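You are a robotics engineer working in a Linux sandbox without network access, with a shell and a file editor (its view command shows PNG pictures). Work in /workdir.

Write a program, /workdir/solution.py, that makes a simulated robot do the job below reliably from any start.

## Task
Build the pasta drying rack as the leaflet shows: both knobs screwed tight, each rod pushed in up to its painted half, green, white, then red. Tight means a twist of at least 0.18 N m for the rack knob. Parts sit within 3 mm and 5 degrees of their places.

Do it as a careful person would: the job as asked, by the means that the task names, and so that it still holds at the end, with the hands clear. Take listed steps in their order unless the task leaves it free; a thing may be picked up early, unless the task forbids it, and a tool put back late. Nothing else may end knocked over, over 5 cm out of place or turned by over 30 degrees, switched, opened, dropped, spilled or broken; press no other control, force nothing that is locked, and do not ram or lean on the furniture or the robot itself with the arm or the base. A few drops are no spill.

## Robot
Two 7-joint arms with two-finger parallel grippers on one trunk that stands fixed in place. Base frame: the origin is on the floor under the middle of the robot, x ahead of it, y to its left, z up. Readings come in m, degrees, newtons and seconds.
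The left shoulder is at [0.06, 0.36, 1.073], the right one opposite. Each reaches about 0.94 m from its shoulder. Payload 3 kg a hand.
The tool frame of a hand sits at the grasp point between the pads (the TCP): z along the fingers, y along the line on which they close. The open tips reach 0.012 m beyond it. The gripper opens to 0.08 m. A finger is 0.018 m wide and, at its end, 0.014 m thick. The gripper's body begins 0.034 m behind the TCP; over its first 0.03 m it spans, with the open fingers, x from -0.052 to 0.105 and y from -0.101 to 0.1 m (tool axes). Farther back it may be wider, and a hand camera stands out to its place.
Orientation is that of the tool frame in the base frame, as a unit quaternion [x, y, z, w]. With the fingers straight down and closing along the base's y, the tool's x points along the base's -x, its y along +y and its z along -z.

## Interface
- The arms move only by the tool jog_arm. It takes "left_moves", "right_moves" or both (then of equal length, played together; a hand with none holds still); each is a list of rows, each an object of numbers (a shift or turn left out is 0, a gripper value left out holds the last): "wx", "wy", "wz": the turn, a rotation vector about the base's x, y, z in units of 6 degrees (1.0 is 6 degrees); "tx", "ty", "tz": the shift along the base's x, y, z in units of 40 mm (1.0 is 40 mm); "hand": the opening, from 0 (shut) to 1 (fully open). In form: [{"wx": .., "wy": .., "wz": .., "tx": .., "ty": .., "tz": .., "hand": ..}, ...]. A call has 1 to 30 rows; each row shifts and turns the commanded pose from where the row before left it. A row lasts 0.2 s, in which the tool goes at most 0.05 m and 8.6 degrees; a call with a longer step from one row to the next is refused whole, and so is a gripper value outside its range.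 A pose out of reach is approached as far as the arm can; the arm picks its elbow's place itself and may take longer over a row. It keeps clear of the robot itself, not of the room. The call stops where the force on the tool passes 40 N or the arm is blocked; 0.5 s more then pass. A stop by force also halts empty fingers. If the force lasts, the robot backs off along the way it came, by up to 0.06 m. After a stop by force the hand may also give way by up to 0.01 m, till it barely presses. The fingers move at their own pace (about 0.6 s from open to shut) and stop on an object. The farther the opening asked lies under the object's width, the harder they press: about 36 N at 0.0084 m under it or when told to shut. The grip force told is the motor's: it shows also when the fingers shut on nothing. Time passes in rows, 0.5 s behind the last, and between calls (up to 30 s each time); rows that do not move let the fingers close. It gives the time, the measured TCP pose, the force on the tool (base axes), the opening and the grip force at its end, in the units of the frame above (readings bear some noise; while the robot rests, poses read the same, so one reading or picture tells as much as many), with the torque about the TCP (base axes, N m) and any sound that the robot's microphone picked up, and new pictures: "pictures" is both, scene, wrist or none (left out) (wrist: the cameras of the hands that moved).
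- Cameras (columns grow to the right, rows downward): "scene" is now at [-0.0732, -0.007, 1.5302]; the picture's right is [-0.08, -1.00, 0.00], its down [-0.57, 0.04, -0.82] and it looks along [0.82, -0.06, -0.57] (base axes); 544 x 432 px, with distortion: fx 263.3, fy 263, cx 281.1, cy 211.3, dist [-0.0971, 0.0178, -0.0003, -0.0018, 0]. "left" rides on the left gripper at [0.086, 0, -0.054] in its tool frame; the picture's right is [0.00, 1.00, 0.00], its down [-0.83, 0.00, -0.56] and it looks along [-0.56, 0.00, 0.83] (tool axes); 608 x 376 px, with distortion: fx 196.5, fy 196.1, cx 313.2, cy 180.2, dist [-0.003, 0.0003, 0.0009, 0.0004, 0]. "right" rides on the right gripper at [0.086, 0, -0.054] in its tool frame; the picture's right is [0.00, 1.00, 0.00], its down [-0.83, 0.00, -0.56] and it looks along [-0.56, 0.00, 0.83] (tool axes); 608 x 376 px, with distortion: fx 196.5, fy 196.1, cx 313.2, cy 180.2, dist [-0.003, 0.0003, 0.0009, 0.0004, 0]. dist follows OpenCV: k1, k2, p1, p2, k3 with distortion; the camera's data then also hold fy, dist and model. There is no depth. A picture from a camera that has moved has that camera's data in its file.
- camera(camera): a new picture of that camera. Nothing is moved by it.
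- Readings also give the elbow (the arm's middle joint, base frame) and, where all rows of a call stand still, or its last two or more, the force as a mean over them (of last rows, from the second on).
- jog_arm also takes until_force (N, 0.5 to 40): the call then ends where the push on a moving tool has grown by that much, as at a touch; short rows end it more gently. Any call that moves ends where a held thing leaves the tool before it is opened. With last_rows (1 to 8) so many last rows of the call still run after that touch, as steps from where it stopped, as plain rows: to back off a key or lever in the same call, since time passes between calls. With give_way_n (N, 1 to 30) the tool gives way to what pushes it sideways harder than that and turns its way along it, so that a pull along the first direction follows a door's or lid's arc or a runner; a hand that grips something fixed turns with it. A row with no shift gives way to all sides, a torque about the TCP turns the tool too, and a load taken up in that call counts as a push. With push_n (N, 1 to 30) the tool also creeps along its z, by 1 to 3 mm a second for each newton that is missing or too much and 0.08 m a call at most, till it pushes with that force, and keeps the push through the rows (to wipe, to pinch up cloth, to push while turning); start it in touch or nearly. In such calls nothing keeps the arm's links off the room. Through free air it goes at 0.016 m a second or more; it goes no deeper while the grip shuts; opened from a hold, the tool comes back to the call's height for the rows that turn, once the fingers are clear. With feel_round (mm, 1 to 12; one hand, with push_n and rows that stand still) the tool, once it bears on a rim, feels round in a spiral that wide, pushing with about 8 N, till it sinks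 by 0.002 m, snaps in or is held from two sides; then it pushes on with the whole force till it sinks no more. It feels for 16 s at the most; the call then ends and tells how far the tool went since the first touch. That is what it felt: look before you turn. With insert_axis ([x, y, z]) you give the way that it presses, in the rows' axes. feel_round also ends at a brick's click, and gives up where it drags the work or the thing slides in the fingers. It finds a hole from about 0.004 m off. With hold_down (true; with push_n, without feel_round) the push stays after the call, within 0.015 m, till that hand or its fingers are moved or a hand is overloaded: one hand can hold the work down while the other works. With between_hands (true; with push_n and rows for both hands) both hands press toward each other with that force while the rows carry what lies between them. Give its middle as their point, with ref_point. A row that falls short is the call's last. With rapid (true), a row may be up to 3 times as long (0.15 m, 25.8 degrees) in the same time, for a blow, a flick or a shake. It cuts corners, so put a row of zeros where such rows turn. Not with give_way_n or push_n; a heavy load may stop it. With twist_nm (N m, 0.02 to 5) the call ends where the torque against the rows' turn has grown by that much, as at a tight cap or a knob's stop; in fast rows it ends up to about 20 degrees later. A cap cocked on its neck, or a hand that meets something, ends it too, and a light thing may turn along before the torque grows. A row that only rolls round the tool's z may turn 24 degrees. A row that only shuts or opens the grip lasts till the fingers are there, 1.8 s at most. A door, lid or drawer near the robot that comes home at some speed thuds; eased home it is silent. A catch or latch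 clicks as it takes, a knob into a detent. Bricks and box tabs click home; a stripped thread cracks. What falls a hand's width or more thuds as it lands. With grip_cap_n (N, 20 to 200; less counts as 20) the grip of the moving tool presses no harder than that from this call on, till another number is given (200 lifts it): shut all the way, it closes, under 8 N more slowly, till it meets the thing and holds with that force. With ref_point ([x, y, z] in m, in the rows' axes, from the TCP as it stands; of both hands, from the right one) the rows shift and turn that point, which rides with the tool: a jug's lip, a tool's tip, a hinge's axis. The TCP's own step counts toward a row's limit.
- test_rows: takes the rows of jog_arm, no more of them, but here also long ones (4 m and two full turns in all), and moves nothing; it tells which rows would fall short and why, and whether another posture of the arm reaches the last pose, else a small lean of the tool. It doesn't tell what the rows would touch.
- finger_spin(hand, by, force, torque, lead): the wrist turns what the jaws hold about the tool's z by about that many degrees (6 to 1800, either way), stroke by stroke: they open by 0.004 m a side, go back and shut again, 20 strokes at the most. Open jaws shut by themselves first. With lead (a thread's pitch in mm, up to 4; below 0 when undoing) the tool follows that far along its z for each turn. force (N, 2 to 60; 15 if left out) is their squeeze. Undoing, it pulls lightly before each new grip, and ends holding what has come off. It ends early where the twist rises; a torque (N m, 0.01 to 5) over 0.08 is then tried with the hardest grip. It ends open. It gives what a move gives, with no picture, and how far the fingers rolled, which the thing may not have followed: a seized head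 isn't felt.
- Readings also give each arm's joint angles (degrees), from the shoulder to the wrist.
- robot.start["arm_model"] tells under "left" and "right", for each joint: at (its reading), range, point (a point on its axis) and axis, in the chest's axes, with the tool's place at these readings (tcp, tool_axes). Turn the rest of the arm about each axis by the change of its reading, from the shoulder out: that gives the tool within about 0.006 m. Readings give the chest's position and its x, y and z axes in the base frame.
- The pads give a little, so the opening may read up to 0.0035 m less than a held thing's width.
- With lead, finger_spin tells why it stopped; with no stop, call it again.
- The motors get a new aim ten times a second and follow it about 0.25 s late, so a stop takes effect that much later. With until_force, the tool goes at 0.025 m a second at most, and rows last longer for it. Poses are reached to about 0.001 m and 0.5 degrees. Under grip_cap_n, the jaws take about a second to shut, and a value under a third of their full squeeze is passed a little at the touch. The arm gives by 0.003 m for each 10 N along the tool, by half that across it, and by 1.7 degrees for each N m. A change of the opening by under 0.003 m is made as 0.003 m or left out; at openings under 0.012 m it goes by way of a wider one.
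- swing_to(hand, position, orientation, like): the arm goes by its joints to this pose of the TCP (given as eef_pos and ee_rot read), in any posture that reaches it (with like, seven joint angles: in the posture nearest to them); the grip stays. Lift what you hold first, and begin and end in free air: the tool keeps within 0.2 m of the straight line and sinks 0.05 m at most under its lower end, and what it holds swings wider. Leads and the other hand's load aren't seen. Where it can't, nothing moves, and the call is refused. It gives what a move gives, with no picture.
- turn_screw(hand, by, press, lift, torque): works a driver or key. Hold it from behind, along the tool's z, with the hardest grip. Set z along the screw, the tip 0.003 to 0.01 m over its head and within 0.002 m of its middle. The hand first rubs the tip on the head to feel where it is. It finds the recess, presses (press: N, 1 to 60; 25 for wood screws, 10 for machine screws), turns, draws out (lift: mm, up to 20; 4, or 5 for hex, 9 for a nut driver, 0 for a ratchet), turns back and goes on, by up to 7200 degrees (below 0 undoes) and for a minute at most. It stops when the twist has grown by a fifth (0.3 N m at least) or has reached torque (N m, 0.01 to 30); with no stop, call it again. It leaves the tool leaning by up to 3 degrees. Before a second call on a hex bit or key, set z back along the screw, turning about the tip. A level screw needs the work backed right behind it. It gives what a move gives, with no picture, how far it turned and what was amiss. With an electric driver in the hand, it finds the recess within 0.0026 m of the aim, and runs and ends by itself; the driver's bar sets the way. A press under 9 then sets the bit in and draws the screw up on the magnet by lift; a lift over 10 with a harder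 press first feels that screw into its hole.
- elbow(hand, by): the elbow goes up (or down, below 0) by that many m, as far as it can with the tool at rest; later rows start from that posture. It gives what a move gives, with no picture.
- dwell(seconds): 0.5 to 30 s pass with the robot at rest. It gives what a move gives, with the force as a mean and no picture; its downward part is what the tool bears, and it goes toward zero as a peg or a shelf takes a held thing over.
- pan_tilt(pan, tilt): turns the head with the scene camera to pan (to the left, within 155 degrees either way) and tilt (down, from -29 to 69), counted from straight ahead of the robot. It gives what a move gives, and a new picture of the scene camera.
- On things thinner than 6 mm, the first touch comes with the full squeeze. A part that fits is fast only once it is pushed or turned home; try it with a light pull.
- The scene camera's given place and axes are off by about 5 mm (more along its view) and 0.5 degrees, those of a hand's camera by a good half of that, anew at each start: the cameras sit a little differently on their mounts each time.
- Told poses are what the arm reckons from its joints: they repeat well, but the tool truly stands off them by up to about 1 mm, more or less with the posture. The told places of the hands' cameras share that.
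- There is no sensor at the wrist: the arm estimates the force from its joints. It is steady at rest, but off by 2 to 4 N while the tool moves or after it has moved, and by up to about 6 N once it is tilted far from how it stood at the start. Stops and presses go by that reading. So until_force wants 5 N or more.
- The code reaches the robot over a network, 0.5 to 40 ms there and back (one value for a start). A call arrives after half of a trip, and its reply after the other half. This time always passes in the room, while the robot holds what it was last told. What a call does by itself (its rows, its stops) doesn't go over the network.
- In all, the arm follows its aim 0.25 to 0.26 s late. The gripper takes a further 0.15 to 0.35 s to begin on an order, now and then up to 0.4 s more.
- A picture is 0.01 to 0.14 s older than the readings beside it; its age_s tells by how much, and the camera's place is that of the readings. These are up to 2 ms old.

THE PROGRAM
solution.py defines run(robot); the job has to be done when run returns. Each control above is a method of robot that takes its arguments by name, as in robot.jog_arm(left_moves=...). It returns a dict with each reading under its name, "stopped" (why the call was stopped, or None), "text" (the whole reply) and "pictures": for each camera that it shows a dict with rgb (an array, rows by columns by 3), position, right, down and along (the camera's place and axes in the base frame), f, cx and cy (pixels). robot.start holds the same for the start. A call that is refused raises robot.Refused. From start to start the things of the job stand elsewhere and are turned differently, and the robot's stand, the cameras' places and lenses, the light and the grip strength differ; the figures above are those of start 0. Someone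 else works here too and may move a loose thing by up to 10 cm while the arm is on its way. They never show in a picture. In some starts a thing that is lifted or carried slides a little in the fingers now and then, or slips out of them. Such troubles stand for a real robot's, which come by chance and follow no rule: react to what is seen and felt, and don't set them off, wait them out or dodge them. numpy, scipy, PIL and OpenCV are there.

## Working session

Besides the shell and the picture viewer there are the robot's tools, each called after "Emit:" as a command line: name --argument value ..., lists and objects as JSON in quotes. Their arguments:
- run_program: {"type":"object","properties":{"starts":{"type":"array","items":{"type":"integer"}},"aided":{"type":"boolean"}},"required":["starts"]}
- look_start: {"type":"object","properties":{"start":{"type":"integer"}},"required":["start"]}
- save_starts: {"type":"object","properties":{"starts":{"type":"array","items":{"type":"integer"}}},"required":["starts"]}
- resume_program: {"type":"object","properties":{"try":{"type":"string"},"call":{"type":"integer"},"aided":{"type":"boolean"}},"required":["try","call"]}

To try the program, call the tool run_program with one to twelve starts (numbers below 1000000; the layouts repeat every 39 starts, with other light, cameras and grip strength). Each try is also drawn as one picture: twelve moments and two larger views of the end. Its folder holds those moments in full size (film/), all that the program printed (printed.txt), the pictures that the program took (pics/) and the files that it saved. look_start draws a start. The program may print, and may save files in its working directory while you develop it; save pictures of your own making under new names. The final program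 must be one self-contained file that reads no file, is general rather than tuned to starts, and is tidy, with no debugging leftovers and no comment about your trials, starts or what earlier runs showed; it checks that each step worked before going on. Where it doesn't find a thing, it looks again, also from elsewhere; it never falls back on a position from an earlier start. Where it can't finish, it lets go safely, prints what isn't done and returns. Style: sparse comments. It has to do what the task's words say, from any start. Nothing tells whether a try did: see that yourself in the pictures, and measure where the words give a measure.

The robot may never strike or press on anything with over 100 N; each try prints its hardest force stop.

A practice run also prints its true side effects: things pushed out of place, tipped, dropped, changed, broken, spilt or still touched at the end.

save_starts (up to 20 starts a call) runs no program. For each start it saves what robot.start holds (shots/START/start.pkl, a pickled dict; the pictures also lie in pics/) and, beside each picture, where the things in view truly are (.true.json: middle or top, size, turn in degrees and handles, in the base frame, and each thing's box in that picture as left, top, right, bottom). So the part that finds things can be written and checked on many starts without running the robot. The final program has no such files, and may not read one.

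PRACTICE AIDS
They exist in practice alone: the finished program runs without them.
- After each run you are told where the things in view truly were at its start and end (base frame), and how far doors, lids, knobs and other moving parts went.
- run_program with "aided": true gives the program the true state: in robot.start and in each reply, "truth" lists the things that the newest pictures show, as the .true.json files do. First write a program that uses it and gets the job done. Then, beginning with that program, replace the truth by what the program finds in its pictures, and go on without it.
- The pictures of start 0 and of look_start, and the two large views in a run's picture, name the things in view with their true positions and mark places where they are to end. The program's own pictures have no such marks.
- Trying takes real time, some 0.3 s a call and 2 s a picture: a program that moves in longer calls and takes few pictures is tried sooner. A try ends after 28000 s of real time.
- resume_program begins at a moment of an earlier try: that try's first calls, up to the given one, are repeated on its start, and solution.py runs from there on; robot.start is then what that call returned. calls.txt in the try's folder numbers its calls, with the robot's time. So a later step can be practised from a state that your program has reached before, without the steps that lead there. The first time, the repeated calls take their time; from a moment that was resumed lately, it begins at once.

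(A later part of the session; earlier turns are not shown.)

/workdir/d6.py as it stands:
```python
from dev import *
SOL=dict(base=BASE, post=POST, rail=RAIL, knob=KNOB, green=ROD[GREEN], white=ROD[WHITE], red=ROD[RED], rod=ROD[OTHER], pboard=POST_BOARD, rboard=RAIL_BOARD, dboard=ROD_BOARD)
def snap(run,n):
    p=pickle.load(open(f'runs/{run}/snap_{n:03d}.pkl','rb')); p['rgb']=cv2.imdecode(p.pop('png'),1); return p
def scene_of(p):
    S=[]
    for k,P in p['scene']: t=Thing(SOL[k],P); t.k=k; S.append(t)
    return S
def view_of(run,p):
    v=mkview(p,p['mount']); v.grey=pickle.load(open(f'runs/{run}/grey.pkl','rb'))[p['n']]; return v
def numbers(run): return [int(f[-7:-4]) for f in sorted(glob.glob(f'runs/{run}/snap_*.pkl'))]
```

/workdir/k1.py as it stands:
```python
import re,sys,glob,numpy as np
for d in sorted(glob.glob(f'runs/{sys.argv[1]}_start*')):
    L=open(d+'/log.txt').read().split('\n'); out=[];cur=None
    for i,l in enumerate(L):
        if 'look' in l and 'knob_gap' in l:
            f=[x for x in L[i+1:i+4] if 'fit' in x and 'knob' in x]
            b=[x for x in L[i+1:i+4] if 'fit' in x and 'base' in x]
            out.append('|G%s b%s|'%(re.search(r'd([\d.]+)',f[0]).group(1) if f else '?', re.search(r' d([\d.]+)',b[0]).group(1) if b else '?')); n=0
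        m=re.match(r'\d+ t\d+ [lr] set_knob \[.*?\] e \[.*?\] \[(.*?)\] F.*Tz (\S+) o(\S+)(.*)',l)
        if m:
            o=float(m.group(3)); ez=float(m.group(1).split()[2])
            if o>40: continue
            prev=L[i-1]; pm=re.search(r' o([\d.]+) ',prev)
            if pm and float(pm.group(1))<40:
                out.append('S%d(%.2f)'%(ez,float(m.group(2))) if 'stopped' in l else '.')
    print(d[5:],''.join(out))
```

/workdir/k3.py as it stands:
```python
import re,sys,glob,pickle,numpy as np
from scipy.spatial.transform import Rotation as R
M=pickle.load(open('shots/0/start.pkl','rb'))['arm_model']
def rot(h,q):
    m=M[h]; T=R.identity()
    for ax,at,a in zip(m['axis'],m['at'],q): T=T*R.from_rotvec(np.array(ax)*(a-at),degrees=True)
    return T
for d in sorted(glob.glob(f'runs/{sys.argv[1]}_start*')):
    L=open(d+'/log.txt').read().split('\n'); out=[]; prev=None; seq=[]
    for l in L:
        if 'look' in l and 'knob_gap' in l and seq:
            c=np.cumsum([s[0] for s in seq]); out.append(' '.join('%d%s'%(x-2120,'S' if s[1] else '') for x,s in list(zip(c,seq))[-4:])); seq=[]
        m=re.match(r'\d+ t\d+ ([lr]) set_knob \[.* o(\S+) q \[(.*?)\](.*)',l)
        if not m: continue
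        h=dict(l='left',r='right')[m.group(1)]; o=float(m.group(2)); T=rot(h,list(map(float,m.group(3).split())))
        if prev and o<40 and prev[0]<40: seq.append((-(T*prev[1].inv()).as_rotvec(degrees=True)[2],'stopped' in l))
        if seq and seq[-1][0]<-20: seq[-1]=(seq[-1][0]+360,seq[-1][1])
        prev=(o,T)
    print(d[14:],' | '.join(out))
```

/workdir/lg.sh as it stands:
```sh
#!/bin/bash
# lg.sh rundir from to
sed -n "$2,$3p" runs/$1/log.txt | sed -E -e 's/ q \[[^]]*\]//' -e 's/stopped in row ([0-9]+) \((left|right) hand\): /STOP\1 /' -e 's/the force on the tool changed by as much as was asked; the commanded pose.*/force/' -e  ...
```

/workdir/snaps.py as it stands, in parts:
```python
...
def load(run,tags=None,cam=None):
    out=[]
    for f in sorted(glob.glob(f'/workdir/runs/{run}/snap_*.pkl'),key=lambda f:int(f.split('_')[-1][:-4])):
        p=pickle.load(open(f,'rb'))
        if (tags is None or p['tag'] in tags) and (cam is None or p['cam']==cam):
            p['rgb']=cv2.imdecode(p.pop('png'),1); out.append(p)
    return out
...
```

```bash
cd /workdir && cat > e2.py <<'E'
import re,sys,glob,pickle,numpy as np,collections
J=collections.defaultdict(list); big=[]
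for d in sorted(glob.glob(f'runs/{sys.argv[1]}_start*')):
    aim={}; last={}; mx=0
    for l in open(d+'/log.txt'):
        m=re.match(r'(\d+) t\d+ ([lr]) (\S*) \[(.*?)\] e \[(.*?)\]',l)
        if m: aim[m.group(2)]=np.array(m.group(4).split(),float)-np.array(m.group(5).split(),float); stopped='stopped' in l
        m=re.match(r'(\d+) look (\w+) (\S+)',l)
        if m and m.group(2)[0] in aim:
            h=m.group(2); p=pickle.load(open(d+'/snap_%03d.pkl'%int(m.group(1)),'rb')); off=np.array(p['state'][h+'_eef_pos'])*1000-aim[h[0]]
            mx=max(mx,np.abs(off).max())
            if h in last:
                j=off-last[h][0]; J[last[h][1]+' > '+m.group(3)].append(j)
                if np.abs(j).max()>2.6: big.append((d[14:],m.group(1),h,last[h][1],m.group(3),last[h][0].round(1),off.round(1)))
            last[h]=off,m.group(3)
    print(d[14:],'%.1f'%mx,end='; ')
print()
for k,v in J.items():
    if len(v)>=10: print(len(v),k,np.mean(v,0).round(1),np.std(v,0).round(1))
for b in big: print(*b)
E
python3 e2.py 026
```

```text
156 4.0; 163 4.7; 165 3.3; 169 3.7; 172 4.6; 176 3.6; 179 5.0; 182 3.4; 184 5.6; 187 3.5; 190 2.5; 194 3.1; 
48 <lambda>/survey > <lambda>/survey [0.1 0.1 0.1] [0.5 0.5 0.5]
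12 set_post/overview > set_post/pick [-0.1  0.  -0.2] [0.4 0.4 0.5]
24 set_post/pick > <lambda>/set_post [ 0.1 -0.   0.1] [0.4 0.3 0.3]
24 <lambda>/set_post > line_up/gauge [ 0.1 -0.   0.1] [0.3 0.3 0.3]
12 <lambda>/survey > line_up/gauge [ 0.2 -0.   0.1] [0.6 0.8 0.3]
36 line_up/gauge > confirm/overview [ 0.3 -0.3 -0.5] [0.5 0.5 0.7]
12 confirm/overview > set_post/pick [-0.   0.4  0. ] [0.5 0.6 0.5]
81 line_up/gauge > line_up/gauge [-0.1 -0.  -0.2] [0.5 0.7 0.6]
12 confirm/overview > set_rail/pick [-0.5  0.2  0.4] [0.6 0.6 0.7]
12 set_rail/pick > <lambda>/set_rail [-0.3 -0.  -0.3] [0.3 0.4 0.3]
12 <lambda>/set_rail > line_up/gauge [0.2 0.1 0.2] [0.2 0.4 0.2]
12 confirm/overview > start_knob/pick [-0.4  0.   0.6] [0.5 0.5 0.6]
13 start_knob/overview > start_knob/pick [-0.1 -0.1  0.3] [0.6 1.3 0.6]
24 start_knob/pick > line_up/gauge [-0.1  0.   0.1] [0.5 0.7 0.4]
24 line_up/gauge > set_knob/knob_gap [ 0.2 -0.1  0. ] [0.5 0.7 0.8]
24 set_knob/knob_gap > set_knob/knob_gap [-0.2  0.2 -0.2] [1.2 1.1 0.8]
84 set_rod/fetch_rod > fetch_rod/pick [-0.1 -0.2  0. ] [0.4 0.7 0.4]
84 fetch_rod/pick > set_rod/fetch_rod [-0.   0.  -0.4] [0.4 0.5 0.4]
84 set_rod/fetch_rod > line_up/gauge [ 0.1 -0.1  0.2] [0.5 0.5 0.6]
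89 line_up/gauge > enter_rod/has_entered [-0.2  0.1  0. ] [0.4 0.5 0.4]
85 enter_rod/has_entered > has_entered/gauge [ 0. -0. -0.] [0.  0.1 0. ]
85 line_up/gauge > has_entered/gauge [0. 0. 0.] [0.1 0.1 0.1]
97 has_entered/gauge > set_rod/face_rod [-0.1 -0.   0. ] [0.5 0.7 0.6]
63 set_rod/face_rod > set_rod/fetch_rod [0.1 0.2 0. ] [0.4 0.6 0.5]
64 has_entered/gauge > line_up/gauge [ 0.1 -0.1 -0. ] [0.6 0.9 0.6]
75 set_rod/face_rod > set_rod/face_rod [-0.  -0.1 -0. ] [0.4 0.7 0.4]
10 set_rod/face_rod > line_up/gauge [0.  0.4 0.2] [0.8 0.6 0.5]
163 210 left start_knob/overview start_knob/pick [-1.   4.  -1.1] [-0.8  0.6 -0.7]
176 520 right set_rod/face_rod set_rod/face_rod [-2.3 -0.8 -0.6] [-3.4 -3.6  0.1]
184 425 right has_entered/gauge set_rod/fetch_rod [ 0.6 -0.1 -4. ] [-0.5 -2.9 -3.6]
```

```bash
cd /workdir && for s in 163 179; do a=$(grep -n "FAILED" runs/026_start$s/log.txt | head -1 | cut -d: -f1); echo == $s; ./lg.sh 026_start$s $((a-42)) $((a+14)) 135; done
```

```text
== 163
      fit 0.0s 0.67 white d17.8 err[-2.6 0.1 0.1] -0.3 tilt92
      fit 0.0s 0.55 white d15.6 err[-14.8 -0.1 -0.4] -0.3 tilt92
      fit 0.0s 0.31 white d1.9 err[-42.1 -0.2 -1.5] -0.4 tilt92
      fit 0.0s 0.24 white d1.6 err[-51.7 -0.3 -1.8] -0.3 tilt92
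      fit 0.0s 0.26 white d3.4 err[-57.0 -0.4 -2.0] -0.4 tilt92
      fit 0.0s 0.15 white d3.0 err[-67.4 -0.3 -2.3] -0.3 tilt92
      fit 0.0s 0.11 white d1.2 err[-81.0 -0.4 -2.8] -0.2 tilt92
      fit 0.0s 0.07 white d4.1 err[-86.4 -0.4 -3.0] -0.3 tilt92
      fit 0.0s 0.04 white d4.9 err[-95.4 -0.4 -3.3] -0.4 tilt92
537 t928 l set_rod/face_rod [481.2 498.0 1099.3] e [1.2 -2.0 -0.7] [0.1 0.0 0.5] F [-1 -1 2] Tz 0.01 o47.6 
538 t932 r set_rod/face_rod [693.1 -5.6 1056.7] e [-2.8 -4.1 -1.3] [0.0 -0.3 0.0] F [0 -1 0] Tz 0.03 o19.9 
540 look right set_rod/face_rod
      fit 0.3s 0.95 base d1.0 err[-0.4 0.4] -0.8
      fit 0.0s 0.61 white d1.3 err[0.4 0.1 0.1] -0.2 tilt92
      fit 0.0s 0.79 white d7.2 err[-3.1 -0.1 0.1] 0.2 tilt92
      fit 0.0s 0.53 white d8.1 err[-12.3 -0.1 -0.4] -0.0 tilt92
      fit 0.0s 0.50 white d14.0 err[-16.3 -0.1 -0.5] 0.1 tilt92
      fit 0.0s 0.33 white d3.5 err[-43.8 -0.2 -1.6] 0.1 tilt92
      fit 0.0s 0.31 white d1.9 err[-48.5 -0.1 -1.7] 0.0 tilt92
      fit 0.0s 0.22 white d4.3 err[-56.1 -0.1 -1.9] -0.2 tilt92
      fit 0.0s 0.19 white d5.5 err[-64.7 0.2 -2.2] 0.1 tilt92
      fit 0.0s 0.08 white d1.4 err[-81.7 0.2 -2.9] 0.1 tilt92
      fit 0.0s 0.06 white d0.2 err[-90.4 0.1 -3.1] 0.1 tilt92
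      fit 0.0s 0.03 white d2.4 err[-97.8 0.1 -3.4] 0.1 tilt92
541 t936 r <lambda>/set_rod [673.9 -3.5 1030.6] e [-3.5 -2.4 -2.4] [0.0 -0.3 0.3] F [-0 -0 -0] Tz 0.02 o0.0 
542 t938 r <lambda>/set_rod [674.0 -3.0 970.4] e [-3.4 -1.9 -2.6] [0.0 -0.3 0.3] F [-1 -0 -0] Tz 0.06 o0.0 
543 t940 r <lambda>/set_rod [701.4 -2.0 971.6] e [-2.8 -3.0 -2.8] [0.1 -0.1 0.3] F [-0 -1 0] Tz 0.06 o0.0 
544 t941 r <lambda>/set_rod [671.4 -1.6 971.9] e [-2.8 -2.6 -2.5] [0.1 -0.3 0.3] F [1 -2 -0] Tz 0.05 o0.0 
545 t942 r set_rod/face_rod [693.2 -3.3 1056.1] e [-2.5 -2.3 -1.9] [0.0 -0.2 0.4] F [-0 -2 0] Tz 0.1 o0.0 
547 look right set_rod/face_rod
      fit 0.5s 0.95 base d0.1 err[-0.4 0.3] -0.8
      fit 0.0s 0.67 white d3.1 err[-3.2 0.1 0.0] -0.5 tilt92
      fit 0.0s 0.67 white d7.2 err[-3.2 0.1 0.0] -0.5 tilt92
      fit 0.0s 0.38 white d7.8 err[-12.6 0.0 -0.4] -0.5 tilt92
      fit 0.0s 0.32 white d8.8 err[-21.6 0.1 -0.7] -0.4 tilt92
      fit 0.0s 0.21 white d1.6 err[-41.4 -0.1 -1.4] -0.4 tilt92
      fit 0.0s 0.20 white d1.1 err[-49.9 -0.1 -1.7] -0.4 tilt92
      fit 0.0s 0.14 white d4.0 err[-56.4 -0.1 -1.9] -0.5 tilt92
      fit 0.0s 0.13 white d5.7 err[-64.7 -0.2 -2.2] -0.5 tilt92
      fit 0.0s 0.06 white d1.6 err[-78.7 -0.1 -2.7] -0.7 tilt92
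      fit 0.0s 0.06 white d0.5 err[-90.5 -0.1 -3.2] -0.7 tilt92
      fit 0.0s 0.02 white d0.8 err[-99.4 -0.0 -3.5] -0.8 tilt92
FAILED a rod stands off the rail
548 t946 l <lambda> [480.4 498.9 1099.4] e [0.4 -1.1 -0.6] [0.1 -0.1 0.5] F [-0 -1 0] Tz -0.13 o55.7 
549 t947 l <lambda> [480.9 499.1 1139.8] e [0.9 -0.9 -0.2] [0.1 -0.1 0.5] F [-1 -1 -1] Tz -0.08 o55.7 
550 t948 l <lambda> [480.7 499.0 1099.1] e [0.7 -1.0 -0.9] [0.1 0.0 0.5] F [-0 -0 0] Tz 0.09 o55.7 
551 t949 r <lambda> [692.9 -3.6 1056.0] e [-2.8 -2.6 -2.0] [0.0 -0.4 0.3] F [0 -2 1] Tz 0.01 o8.1 
552 t950 r <lambda> [679.4 -3.2 1093.4] e [-2.6 -2.1 -2.2] [0.0 -0.4 0.3] F [1 0 0] Tz -0.02 o8.1 
553 t954 r <lambda> [478.2 -502.4 1098.1] e [-1.8 -2.4 -1.9] [0.3 -0.3 0.5] F [0 -1 2] Tz -0.05 o8.1 
554 t958 r set_rod/face_rod [693.2 -5.3 1056.1] e [-2.5 -4.2 -1.9] [0.1 -0.2 0.5] F [0 0 1] Tz 0.03 o8.1 
556 look right set_rod/face_rod
      fit 0.4s 0.95 base d0.1 err[-0.4 0.2] -0.8
      fit 0.0s 0.82 white d1.5 err[0.5 -0.0 0.1] -0.3 tilt92
      fit 0.0s 0.74 white d7.8 err[-2.7 -0.0 0.1] -0.2 tilt92
      fit 0.0s 0.56 white d11.1 err[-9.3 -0.0 -0.2] -0.2 tilt92
      fit 0.0s 0.41 white d14.3 err[-16.1 0.0 -0.4] -0.3 tilt92
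      fit 0.0s 0.28 white d2.6 err[-38.0 -0.1 -1.3] -0.3 tilt92
== 179sed: invalid option -- '4'
Usage: sed [OPTION]... {script-only-if-no-other-script} [input-file]...

  -n, --quiet, --silent
                 suppress automatic printing of pattern space
      --debug
                 annotate program execution
  -e script, --expression=script
                 add the script to the commands to be executed
  -f script-file, --file=script-file
                 add the contents of script-file to the commands to be executed
  --follow-symlinks
                 follow symlinks when processing in place
  -i[SUFFIX], --in-place[=SUFFIX]
                 edit files in place (makes backup if SUFFIX supplied)
  -l N, --line-length=N
                 specify the desired line-wrap length for the 'l' command
  --posix
                 disable all GNU extensions.
  -E, -r, --regexp-extended
                 use extended regular expressions in the script
                 (for portability use POSIX -E).
  -s, --separate
                 consider files as separate rather than as a single,
                 continuous long stream.
      --sandbox
                 operate in sandbox mode (disable e/r/w commands).
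  -u, --unbuffered
                 load minimal amounts of data from the input files and flush
                 the output buffers more often
  -z, --null-data
                 separate lines by NUL characters
      --help     display this help and exit
      --version  output version information and exit

If no -e, --expression, -f, or --file option is given, then the first
non-option argument is taken as the sed script to interpret.  All
remaining arguments are names of input files; if no input files are
specified, then the standard input is read.

GNU sed home page: <https://www.gnu.org/software/sed/>.
General help using GNU software: <https://www.gnu.org/gethelp/>.
```

```bash
cd /workdir && ./lg.sh 026_start179 1 62 135 | cut -c1-200; a=$(grep -n "FAILED" runs/026_start156/log.txt | head -1 | cut -d: -f1); echo; ./lg.sh 026_start156 $((a-5)) $((a+22)) 135
```

```text
1 t1 r <lambda>/survey [560.2 -250.2 1099.3] e [0.2 -0.2 -0.7] [0.1 -0.2 -0.0] F [0 -0 1] Tz -0.05 o79.9 
2 t2 l <lambda>/survey [600.4 199.6 1100.4] e [0.4 -0.4 0.4] [0.1 0.1 0.0] F [0 3 0] Tz -0.04 o79.9 
4 look left <lambda>/survey
6 look right <lambda>/survey
      fit 0.0s 0.83 
      fit 0.0s 0.76 
      fit 0.1s 0.96 base d2.9 err[0.9 1.0] -0.2
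      fit 0.3s 0.96 pboard d1.6 err[2.0 2.8] -0.0
      fit 0.4s 0.89 dboard d4.5 err[0.4 -1.3] -0.3
      fit 0.1s 0.95 rboard d7.2 err[1.0 0.6] -0.0
7 t10 l <lambda>/survey [710.7 253.7 1060.1] e [-0.2 -0.3 0.1] [0.1 -0.1 -0.2] F [-0 1 1] Tz 0.08 o79.9 
9 look left <lambda>/survey
10 t12 r <lambda>/survey [671.1 -125.3 1029.8] e [0.2 0.7 -0.2] [-0.1 0.2 0.1] F [1 1 2] Tz -0.05 o79.9 
12 look right <lambda>/survey
13 t15 r <lambda>/survey [630.6 -225.5 999.7] e [-0.3 0.5 -0.3] [-0.2 -0.2 -0.1] F [1 2 1] Tz -0.06 o79.9 
15 look right <lambda>/survey
16 t19 l <lambda>/survey [700.7 164.5 1020.3] e [-0.2 0.5 0.3] [0.1 0.1 0.2] F [1 1 1] Tz 0.13 o79.9 
18 look left <lambda>/survey
      fit 0.6s 0.95 dboard d1.6 err[-0.7 -2.0] -0.2
      fit 2.7s 0.93 base d2.4 err[0.0 -0.5] 0.1; pboard d2.9 err[0.2 0.6] -0.0; dboard d1.5 err[0.0 -1.9] 0.0; rboard d1.4 err[0.0 0.2]
19 t27 r <lambda>/survey [481.0 -498.2 1099.3] e [1.0 1.8 -0.7] [0.0 0.0 -0.3] F [-1 0 1] Tz -0.03 o79.9 
20 t33 l <lambda>/draw_base_near [730.0 192.8 1060.2] e [-0.0 0.3 0.2] [0.0 -0.1 -0.0] F [0 1 -1] Tz -0.01 o56.0 
21 t35 l <lambda>/draw_base_near [850.0 253.1 899.3] e [0.1 0.6 0.6] [-0.0 -0.1 0.2] F [2 0 2] Tz 0.09 o56.0 
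23 look left <lambda>/draw_base_near
      fit 0.1s 0.70 base d0.5 err[0.2 -0.2] 0.0
24 t37 l <lambda>/draw_base_near [870.2 273.1 798.8] e [-0.1 0.8 0.8] [-0.3 -0.3 0.3] F [0 0 2] Tz 0.01 o56.0 
25 t39 l <lambda>/draw_base_near [870.3 273.0 798.2] e [0.0 0.7 0.2] [0.1 -0.2 0.0] F [2 1 -0] Tz 0.01 o40.0 
26 t42 l <lambda>/draw_base_near [844.8 273.2 797.9] e [0.6 0.9 -0.1] [-0.1 -0.2 0.6] F [2 -0 -1] Tz 0.25 o40.0 
27 t44 l <lambda>/draw_base_near [844.0 272.6 798.2] e [-0.2 0.3 0.2] [-0.0 -0.1 0.1] F [3 -1 0] Tz 0.06 o56.0 
28 t44 l <lambda>/draw_base_near [843.9 272.5 828.3] e [-0.3 0.2 0.3] [-0.0 -0.1 0.1] F [1 3 2] Tz -0.15 o56.0 
29 t45 l <lambda>/draw_base_near [824.2 254.1 898.8] e [0.1 1.3 0.1] [0.1 -0.1 -0.1] F [2 -1 0] Tz 0.08 o56.0 
31 look left <lambda>/draw_base_near
      fit 0.1s 0.49 base d4.1 err[0.6 0.4] 0.5
      fit 0.1s 0.49 base d4.1 err[0.7 0.4] 0.5
      fit 0.1s 0.49 base d4.6 err[0.7 0.4] 0.5
      fit 0.1s 0.39 base d14.5 err[0.7 28.0] 0.5
      fit 0.1s 0.40 base d12.3 err[1.2 -27.6] 0.5
FAILED the rack or a board is not to be seen
32 t48 l <lambda> [824.3 253.8 898.8] e [0.2 1.0 0.1] [0.1 0.1 -0.1] F [2 0 1] Tz 0.01 o64.1 
33 t49 l <lambda> [813.7 253.8 937.3] e [-0.1 1.0 -0.0] [0.1 0.1 -0.1] F [1 1 -1] Tz -0.07 o64.1 
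34 t54 l <lambda> [594.4 284.7 1132.9] e [-0.2 0.7 -0.1] [-0.0 0.3 0.1] F [1 2 0] Tz -0.03 o64.1 
35 t57 l <lambda> [479.0 500.9 1101.0] e [-1.0 0.9 1.0] [-0.2 0.1 -0.1] F [0 -1 0] Tz -0.04 o64.1 
36 t58 r <lambda> [480.6 -499.4 1099.7] e [0.6 0.6 -0.3] [-0.0 0.0 0.1] F [0 3 2] Tz -0.04 o79.9 
37 t59 r <lambda> [480.3 -499.3 1139.9] e [0.3 0.7 -0.1] [-0.0 0.0 0.1] F [1 0 -0] Tz -0.09 o79.9 
38 t60 r <lambda> [480.4 -499.2 1100.0] e [0.4 0.8 0.0] [-0.0 0.0 0.1] F [1 2 0] Tz 0.06 o79.9 
39 t62 l set_post/overview [654.0 253.0 1080.6] e [-0.1 0.2 0.6] [0.1 0.1 0.0] F [0 0 -1] Tz -0.03 o64.1 
41 look left set_post/overview
      fit 0.0s 0.95 base d4.0 err[0.4 0.8] 0.5
      fit 0.1s 0.95 pboard d0.7 err[-0.2 1.1] -0.0
42 t65 l <lambda>/set_post [729.7 401.0 1064.5] e [0.9 1.9 0.5] [-0.1 0.1 -0.2] F [2 1 -0] Tz -0.08 o40.0 
43 t66 l set_post/pick [789.0 399.6 1035.0] e [0.2 0.5 1.0] [-0.0 0.2 -0.2] F [-1 2 0] Tz -0.16 o40.0 
45 look left set_post/pick
      fit 0.0s 0.98 post d0.7 err[-0.1 0.4 0.5] 0.1
46 t70 l set_post/pick [788.6 398.0 985.0] e [-0.1 0.9 0.5] [-0.2 0.1 0.0] F [-0 1 1] Tz 0.0 o40.0 
47 t71 l set_post/pick [788.6 398.0 985.0] e [-0.1 0.9 0.5] [-0.2 0.1 0.0] F [-0 1 1] Tz -0.01 o7.6 
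48 t72 l <lambda>/set_post [789.0 397.9 1059.4] e [0.3 0.8 -0.1] [-0.1 0.2 0.0] F [1 0 -2] Tz -0.23 o7.6 
50 look left <lambda>/set_post
      fit 0.1s 0.95 post d1.7 err[-0.5 1.1 1.0] -0.8
51 t75 l <lambda>/set_post [759.7 327.4 1050.2] e [0.4 1.0 0.2] [-0.1 0.0 -0.0] F [1 -2 -1] Tz 0.02 o7.6 
52 t77 l <lambda>/set_post [793.4 -7.1 1050.1] e [0.6 0.8 0.1] [0.0 -0.0 -0.3] F [0 2 -1] Tz -0.07 o7.6 
53 t79 r <lambda>/set_post [719.4 -186.6 1006.6] e [0.4 0.6 -0.4] [0.0 -0.1 -0.1] F [0 -1 1] Tz -0.13 o79.9 
54 t80 l put_down/line_up [793.3 -7.0 1035.1] e [0.5 0.9 0.1] [0.0 -0.0 -0.3] F [2 -0 -2] Tz 0.0 o7.6 

      fit 0.0s 0.64 knob d2.2 err[0.8 -0.4 0.5]
102 t144 l start_knob/pick [661.2 377.4 812.6] e [-0.2 0.2 0.6] [0.3 0.4 -0.1] F [-2 -2 3] Tz 0.05 o55.9 
103 t146 l start_knob/pick [661.3 377.2 812.5] e [-0.1 0.0 0.5] [0.2 0.0 -0.1] F [-2 -2 3] Tz 0.01 o30.8 
104 t147 l set_knob/start_knob [660.9 377.7 852.9] e [-0.5 0.5 0.9] [0.2 0.0 -0.1] F [-1 -1 0] Tz -0.19 o30.8 
105 t149 l set_knob/start_knob [661.0 377.3 1052.8] e [-0.4 0.1 0.8] [0.3 0.1 0.0] F [-0 -1 2] Tz -0.08 o0.0 heard: thud | STOP5 the he
FAILED a part slipped out of the fingers
106 t150 l <lambda> [661.3 377.5 1052.8] e [0.3 0.2 0.0] [-0.1 0.0 -0.1] F [-0 -1 2] Tz -0.06 o8.0 
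107 t151 l <lambda> [648.7 398.6 1084.1] e [0.6 -0.8 0.6] [-0.1 0.0 -0.1] F [-2 -1 1] Tz -0.04 o8.0 
108 t154 l <lambda> [481.1 499.6 1100.1] e [1.1 -0.4 0.1] [-0.1 -0.3 0.3] F [1 -1 -0] Tz -0.06 o8.0 
109 t155 r <lambda> [479.4 -499.7 1098.3] e [-0.6 0.3 -1.7] [-0.1 0.2 -0.5] F [0 2 -0] Tz -0.15 o80.2 
110 t156 r <lambda> [479.1 -499.4 1138.5] e [-0.9 0.6 -1.5] [-0.1 0.2 -0.5] F [-0 0 0] Tz -0.06 o80.2 
111 t157 r <lambda> [479.3 -499.7 1098.8] e [-0.7 0.3 -1.2] [-0.1 0.2 -0.5] F [-1 2 1] Tz -0.16 o80.2 
112 t159 l seek/look_down [576.8 437.0 1079.4] e [-0.1 1.0 -0.6] [-0.1 -0.2 -0.2] F [0 -2 0] Tz -0.18 o8.0 
114 look left seek/look_down
115 t162 l seek/look_down [577.5 322.0 1079.7] e [0.6 0.8 -0.3] [-0.1 -0.1 0.3] F [0 -1 0] Tz -0.02 o8.0 
117 look left seek/look_down
      fit 0.2s 0.96 base d0.8 [820 33 760] 0.1
      fit 0.1s 0.97 pboard d1.5 err[-0.2 -0.0] 0.1
      fit 0.3s 0.80 dboard d3.7 [715 -285 760] -0.5
      fit 0.1s 1.00 rboard d0.6 err[0.3 -0.2] 0.1
      fit 0.1s 0.97 pboard d0.0 err[-0.2 -0.0] 0.1
      fit 0.0s 1.00 knob d7.5 err[-0.3 0.4 0.2]
118 t166 l start_knob/overview [630.4 154.0 1080.2] e [0.4 0.9 0.2] [0.0 -0.1 -0.1] F [-0 -0 0] Tz -0.11 o8.0 
120 look left start_knob/overview
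      fit 0.1s 0.98 base d1.5 err[-0.7 -0.2] 0.3
      fit 0.1s 0.99 pboard d1.5 err[-1.5 0.5] 0.1
121 t170 l set_knob/start_knob [645.1 403.8 992.4] e [1.8 -0.1 0.7] [-0.3 -0.2 0.1] F [-1 -1 2] Tz -0.05 o55.9 
122 t171 l start_knob/pick [664.9 383.6 862.0] e [1.6 -0.3 0.3] [-0.2 -0.1 -0.1] F [-1 -1 2] Tz -0.02 o55.9 
```

```bash
cd /workdir && sed -i 's/(\[lr\]) set_knob \\\[/([lr]) \\S*(?:set_knob|stroke) \\[/' k3.py && grep -n "re.match" k3.py k1.py k2.py | cut -c1-170; python3 k3.py 026; cat k2.py | head -30
```

```text
k3.py:13:        m=re.match(r'\d+ t\d+ ([lr]) \S*(?:set_knob|stroke) \[.* o(\S+) q \[(.*?)\](.*)',l)
k1.py:9:        m=re.match(r'\d+ t\d+ [lr] set_knob \[.*?\] e \[.*?\] \[(.*?)\] F.*Tz (\S+) o(\S+)(.*)',l)
156 25 30S 31S 47 | 14S 31S 43S 58
163 13S 16S 26S 40 | 13S 26S 40S 54S
165 11S 16S 16S 21S | 11S 13S 17S 25S
169 3S 18 27S 43 | 13S 14S 17S 33
172 10S 14S 20S 26S | 13S 13S 13S 12S
176 13S 15S 20S 24S | 6S 7S 8S 10S
179 8S 16S 18S 35 | 44 53S 64S 79
182 12S 15S 17S 21S | 16 30 32S 47
184 10 25S 38S 50S | 4 14S 26S 42
187 16S 17S 18S 21S | 16S 17S 17S 17S
190 11 19S 28S 39S | 15S 27S 30S 45
194 10S 13S 16S 21S | 8S 19S 28S 43
from d6 import *
for run in sorted(glob.glob(f'runs/{sys.argv[1]}_start*')):
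    run=run[5:]; out=[]; last=None; G=[]
    for n in numbers(run):
        p=pickle.load(open(f'runs/{run}/snap_{n:03d}.pkl','rb'))
        T=tool(p['state'],p['cam']); K=[t for t in p['truth'] if t['name']=='rack knob']; R=[t for t in p['truth'] if t['name']=='rack rail']
        if not K: continue
        k=min(K,key=lambda t:norm(np.array(t['centre'])-place(T)))
        if 'gauge' in p['tag'] and p['cam']=='left' and norm(np.array(k['centre'])-place(T))<0.02: last=k['yaw']-R[0]['yaw']; tilt=k['tilt']; G=[]
        if 'knob_gap' in p['tag'] and last is not None:
            G.append(k['yaw']-R[0]['yaw']-last)
            if len(G)==2: out.append((tilt,*G))
    print(run[9:],out)
```

```bash
cd /workdir && export OMP_NUM_THREADS=1 && python3 k2.py 026; python3 k2.py 016; cat runs/026_start176/printed.txt | tail -5; ls runs/026_start176 | grep -v snap
```

```text
156 [(0, -40.0, -8.0), (0, -40.0, -4.0)]
163 [(0, -41.0, -7.0), (0, -40.0, -6.0)]
165 [(0, -39.0, -8.0), (0, -40.0, 0.0)]
169 [(1, -39.0, -7.0), (1, -36.0, -1.0)]
172 [(1, -40.0, -6.0), (0, -40.0, -12.0)]
176 [(0, -40.0, -9.0), (0, -41.0, -9.0)]
179 [(0, -40.0, -6.0), (0, -41.0, -48.0)]
182 [(0, -39.0, -9.0), (1, -40.0, -5.0)]
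184 [(0, -40.0, -9.0), (0, -40.0, -4.0)]
187 [(0, -40.0, -11.0), (0, -41.0, -13.0)]
190 [(0, -39.0, -13.0), (0, -40.0, -6.0)]
194 [(0, -42.0, -11.0), (0, -40.0, -6.0)]
103 [(2, -41.0, -7.0), (0, -40.0, -5.0)]
104 [(0, -41.0, -46.0), (0, -39.0, -8.0)]
107 [(0, -40.0, -5.0), (0, -39.0, -7.0)]
113 [(0, -40.0, -8.0), (0, -40.0, -6.0)]
116 [(4, -40.0, -10.0), (0, -39.0, -4.0)]
44 [(2, -39.0, -9.0), (0, -40.0, -1.0)]
62 [(0, -39.0, -12.0), (0, -39.0, -6.0)]
73 [(0, -40.0, -9.0), (0, -39.0, -7.0)]
80 [(0, -39.0, -7.0), (0, -40.0, -8.0)]
84 [(0, -40.0, -8.0), (0, -40.0, -6.0)]
92 [(0, -39.0, -10.0), (0, -40.0, -9.0)]
98 [(0, -40.0, -11.0), (0, -40.0, -5.0)]
The rack is built.
calls.txt
film
film.png
grey.pkl
log.txt
pics
printed.txt
solution.py
```

```bash
cd /workdir && for s in 165 169 172; do a=$(grep -n "look.*knob_gap" runs/026_start$s/log.txt | sed -n 4p | cut -d: -f1); echo == $s; sed -n "$((a-21)),$((a-3))p" runs/026_start$s/log.txt | sed -E 's/set_knob\/stroke //; s/stopped in row ([0-9]+) \((left|right) hand\): /STOP\1 /; s/the twist.*//' | cut -c1-165; done
```

```text
== 165
275 t566 l [839.3 224.0 1006.4] e [2.3 -0.3 0.5] [0.2 0.3 -0.0] F [1 0 -0] Tz 0.06 o48.4 q [30 58 -37 46 16 79 76] 
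276 t568 l [839.5 224.0 1007.1] e [2.5 -0.3 1.2] [0.3 -0.1 -0.1] F [2 0 1] Tz 0.06 o31.1 q [30 58 -37 48 16 78 76] 
277 t569 l [840.0 223.9 1007.1] e [3.0 -0.4 1.2] [0.1 -0.2 0.2] F [2 1 0] Tz -0.03 o31.1 q [32 48 -31 65 13 61 42] 
278 t571 l [839.4 223.2 1006.5] e [2.4 -1.1 0.6] [0.0 -0.0 0.3] F [2 0 0] Tz -0.01 o48.1 q [30 58 -36 47 15 78 77] 
279 t573 l [839.1 224.0 1006.4] e [2.1 -0.3 0.5] [-0.1 0.1 0.0] F [0 1 -2] Tz -0.13 o30.6 q [30 58 -36 47 15 78 77] 
280 t575 l [839.4 223.9 1006.4] e [2.4 -0.4 0.5] [0.1 0.2 7.4] F [1 -2 -3] Tz -0.13 o30.6 q [31 55 -35 53 14 73 68] STOP6 the torque grew by the amount asked; the co
281 t576 l [836.9 224.4 1006.2] e [-0.1 0.1 0.3] [0.1 -0.1 0.2] F [3 0 -2] Tz 0.06 o47.5 q [30 57 -36 49 15 77 77] 
282 t578 l [837.4 224.5 1005.2] e [0.4 0.2 -0.7] [0.1 0.0 0.2] F [2 3 -2] Tz -0.2 o31.0 q [30 57 -36 48 15 78 77] 
283 t580 l [837.0 223.4 1005.5] e [-0.0 -0.9 -0.4] [0.1 -0.0 12.3] F [2 3 -2] Tz -0.15 o30.8 q [31 55 -35 52 14 75 73] STOP4 the torque grew by the amount asked; the
284 t581 l [836.8 224.7 1006.4] e [-0.2 0.4 0.5] [-0.0 -0.2 0.1] F [2 0 -2] Tz -0.07 o47.9 q [30 56 -35 50 14 77 77] 
285 t583 l [837.1 224.7 1005.3] e [0.1 0.4 -0.6] [0.1 -0.1 0.2] F [3 1 -2] Tz -0.13 o31.0 q [30 57 -35 50 14 77 77] 
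286 t584 l [837.3 224.6 1005.3] e [0.3 0.3 -0.6] [-0.0 -0.1 13.5] F [4 1 -2] Tz -0.14 o31.0 q [30 56 -35 52 14 75 74] STOP3 the torque grew by the amount asked; the 
287 t586 l [836.6 225.2 1005.7] e [-0.4 0.9 -0.2] [-0.1 -0.1 0.1] F [2 2 -1] Tz 0.05 o47.9 q [30 56 -35 50 14 77 77] 
288 t587 l [836.8 224.4 1005.7] e [-0.2 0.1 -0.2] [-0.1 -0.1 0.1] F [2 2 -2] Tz -0.03 o31.0 q [30 56 -35 50 14 77 77] 
289 t589 l [836.8 224.2 1005.7] e [-0.2 -0.1 -0.2] [-0.1 -0.1 12.2] F [3 2 -3] Tz -0.18 o30.8 q [31 55 -35 53 14 74 73] STOP4 the torque grew by the amount asked; th
290 t591 l [836.9 225.2 1006.3] e [-0.1 0.9 0.4] [-0.0 -0.2 0.4] F [3 1 -2] Tz -0.01 o47.9 q [30 56 -35 50 14 77 77] 
291 t592 l [837.2 224.4 1005.6] e [0.2 0.1 -0.3] [-0.1 -0.3 0.4] F [2 1 -2] Tz -0.14 o31.0 q [30 56 -35 50 14 77 77] 
292 t595 l [836.5 223.7 1005.5] e [-0.5 -0.6 -0.4] [-0.0 -0.3 7.9] F [3 -1 -2] Tz -0.11 o30.8 q [31 53 -34 56 13 72 69] STOP6 the torque grew by the amount asked; th
293 t597 l [836.4 224.7 1005.8] e [-0.6 0.4 -0.1] [-0.0 -0.3 0.1] F [3 1 -2] Tz 0.0 o47.7 q [30 56 -35 50 14 76 77] 
== 169
253 t518 l [822.1 325.6 1005.5] e [0.3 0.6 -0.7] [-0.1 0.3 1.4] F [-0 1 -0] Tz -0.06 o47.7 q [20 49 -31 59 24 77 72] 
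254 t520 l [821.9 325.8 1006.0] e [0.1 0.8 -0.2] [0.0 0.2 1.2] F [0 1 -1] Tz -0.12 o31.3 q [20 49 -31 59 24 77 72] 
255 t523 l [821.6 325.5 1005.7] e [-0.2 0.5 -0.5] [0.1 0.1 1.4] F [-1 -0 1] Tz 0.14 o31.3 q [19 48 -29 60 21 76 57] 
256 t524 l [821.7 325.3 1005.8] e [-0.1 0.3 -0.4] [0.1 -0.1 1.2] F [-1 -0 -0] Tz -0.04 o48.4 q [20 49 -30 60 23 77 72] 
257 t526 l [821.6 325.4 1005.7] e [-0.2 0.4 -0.5] [0.1 -0.1 1.2] F [-1 -0 -0] Tz -0.04 o31.0 q [20 49 -30 60 23 77 72] 
258 t527 l [821.6 325.4 1005.7] e [-0.2 0.4 -0.5] [0.2 -0.0 13.9] F [-0 -2 -1] Tz -0.23 o31.0 q [20 49 -30 60 22 76 69] STOP3 the torque grew by the amount asked; th
259 t529 l [821.6 324.3 1005.9] e [-0.2 -0.7 -0.3] [0.2 -0.0 0.3] F [-1 0 0] Tz -0.09 o48.0 q [20 49 -30 60 23 77 71] 
260 t531 l [821.5 324.5 1006.0] e [-0.3 -0.5 -0.2] [0.2 -0.0 0.3] F [-1 0 0] Tz -0.08 o31.0 q [20 49 -30 60 23 77 71] 
261 t532 l [821.4 325.1 1006.0] e [-0.4 0.1 -0.2] [0.1 -0.2 12.4] F [-0 -0 0] Tz -0.19 o31.0 q [20 48 -29 60 22 76 68] STOP3 the torque grew by the amount asked; the
262 t534 l [821.4 325.2 1006.1] e [-0.4 0.2 -0.1] [0.1 -0.2 0.6] F [0 0 -1] Tz 0.05 o48.0 q [20 49 -30 60 22 76 72] 
263 t535 l [821.4 325.1 1005.9] e [-0.4 0.1 -0.3] [0.1 -0.2 0.6] F [-0 1 -1] Tz 0.07 o30.7 q [20 48 -30 60 22 76 71] 
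264 t536 l [821.4 325.0 1005.6] e [-0.4 -0.0 -0.6] [0.1 -0.2 15.6] F [-1 0 -1] Tz -0.21 o30.7 q [20 48 -30 60 22 76 70] STOP3 the torque grew by the amount asked; th
265 t538 l [821.6 325.4 1005.6] e [-0.2 0.4 -0.6] [0.2 0.1 0.2] F [-0 1 -1] Tz -0.01 o47.7 q [19 49 -29 59 22 77 71] 
266 t540 l [821.4 325.2 1006.1] e [-0.4 0.2 -0.1] [0.2 0.3 0.3] F [-0 0 -1] Tz -0.1 o30.7 q [19 49 -29 59 22 77 71] 
267 t541 l [821.7 326.1 1005.7] e [-0.1 1.1 -0.5] [0.1 -0.2 13.3] F [-0 1 -2] Tz -0.18 o31.0 q [19 48 -29 60 22 76 68] STOP3 the torque grew by the amount asked; the
268 t542 l [821.8 325.0 1006.0] e [0.0 -0.0 -0.2] [0.1 -0.2 0.6] F [-1 0 -0] Tz 0.12 o48.0 q [19 48 -29 60 22 76 72] 
269 t544 l [821.8 325.0 1006.0] e [0.0 -0.0 -0.2] [0.1 -0.2 0.5] F [-1 0 -1] Tz 0.13 o30.7 q [19 48 -29 60 22 76 72] 
270 t547 l [821.7 324.7 1006.0] e [-0.1 -0.3 -0.2] [0.2 -0.0 0.7] F [0 -1 -1] Tz 0.14 o31.6 q [18 48 -26 60 20 76 57] 
271 t549 l [821.7 324.9 1005.8] e [-0.1 -0.1 -0.4] [0.2 -0.0 0.7] F [1 0 -0] Tz 0.04 o47.4 q [19 48 -28 60 22 76 72] 
== 172
297 t582 l [849.0 323.7 1006.2] e [-0.1 -0.7 -0.0] [0.3 -0.1 0.3] F [-1 0 -1] Tz -0.02 o47.6 q [24 58 -39 48 18 78 76] 
298 t584 l [848.9 324.6 1006.0] e [-0.2 0.2 -0.2] [0.3 -0.1 0.2] F [-1 0 -1] Tz -0.08 o31.2 q [24 58 -39 48 18 78 76] 
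299 t586 l [849.2 325.0 1006.0] e [0.1 0.6 -0.2] [-0.0 -0.1 -0.0] F [-2 -0 -1] Tz -0.21 o31.2 q [27 49 -36 66 17 61 40] 
300 t588 l [848.8 324.4 1006.1] e [-0.3 0.0 -0.1] [0.1 0.0 0.3] F [-0 0 -1] Tz 0.02 o48.2 q [24 59 -40 48 19 78 76] 
301 t589 l [848.6 325.1 1006.5] e [-0.5 0.7 0.3] [0.1 0.1 0.1] F [-0 0 -1] Tz -0.09 o30.8 q [24 58 -40 48 19 78 75] 
302 t592 l [848.4 325.0 1006.5] e [-0.7 0.6 0.3] [0.3 -0.0 2.5] F [0 -1 -1] Tz -0.07 o30.8 q [26 54 -38 57 17 70 62] STOP8 the torque grew by the amount asked; the c
303 t594 l [849.4 324.6 1006.3] e [0.3 0.2 0.1] [0.1 -0.1 0.3] F [-0 -0 -1] Tz -0.04 o47.6 q [24 58 -40 48 18 78 76] 
304 t596 l [849.2 324.6 1005.7] e [0.1 0.2 -0.5] [0.1 -0.1 0.3] F [-1 -1 -1] Tz -0.06 o31.2 q [24 58 -40 48 18 78 76] 
305 t596 l [849.0 324.6 1005.7] e [-0.1 0.2 -0.5] [0.2 -0.2 14.7] F [-1 0 -1] Tz -0.24 o31.2 q [25 58 -39 50 18 77 74] STOP3 the torque grew by the amount asked; the
306 t598 l [848.7 324.5 1005.9] e [-0.4 0.1 -0.3] [0.1 -0.2 0.7] F [-1 0 -1] Tz -0.04 o48.0 q [24 58 -39 48 18 78 76] 
307 t600 l [848.7 324.7 1005.7] e [-0.4 0.3 -0.5] [0.1 -0.2 0.7] F [-1 0 -1] Tz -0.08 o31.0 q [24 58 -39 48 18 78 76] 
308 t601 l [848.6 324.9 1005.7] e [-0.5 0.5 -0.5] [0.1 -0.3 16.0] F [-1 0 -1] Tz -0.38 o31.0 q [24 58 -39 49 18 77 76] STOP2 the torque grew by the amount asked; the
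309 t602 l [848.7 323.4 1005.9] e [-0.4 -1.0 -0.3] [0.0 -0.2 0.2] F [0 0 0] Tz -0.05 o48.0 q [24 58 -39 49 18 78 76] 
310 t604 l [848.7 323.7 1005.7] e [-0.4 -0.7 -0.5] [0.0 -0.2 0.2] F [-0 1 -0] Tz -0.12 o31.0 q [24 58 -39 49 18 78 76] 
311 t605 l [848.5 323.7 1005.7] e [-0.6 -0.7 -0.5] [-0.2 -0.2 15.7] F [-1 1 0] Tz -0.25 o30.8 q [24 57 -39 50 18 77 76] STOP2 the torque grew by the amount asked; th
312 t606 l [849.0 323.8 1007.0] e [-0.1 -0.6 0.8] [-0.1 -0.3 0.4] F [-1 0 -0] Tz -0.14 o47.8 q [24 58 -38 49 18 78 76] 
313 t608 l [848.9 324.7 1005.8] e [-0.2 0.3 -0.4] [0.0 -0.2 0.4] F [-1 1 -1] Tz -0.17 o30.8 q [24 58 -38 49 18 78 76] 
314 t609 l [848.7 324.5 1005.8] e [-0.4 0.1 -0.4] [-0.0 -0.3 15.8] F [-1 -0 -1] Tz -0.25 o30.8 q [24 57 -38 50 17 77 76] STOP3 the torque grew by the amount asked; t
315 t611 l [849.1 323.8 1006.0] e [-0.0 -0.6 -0.2] [-0.1 -0.2 0.1] F [-0 0 -2] Tz -0.01 o47.8 q [24 58 -38 49 17 77 76] 
```

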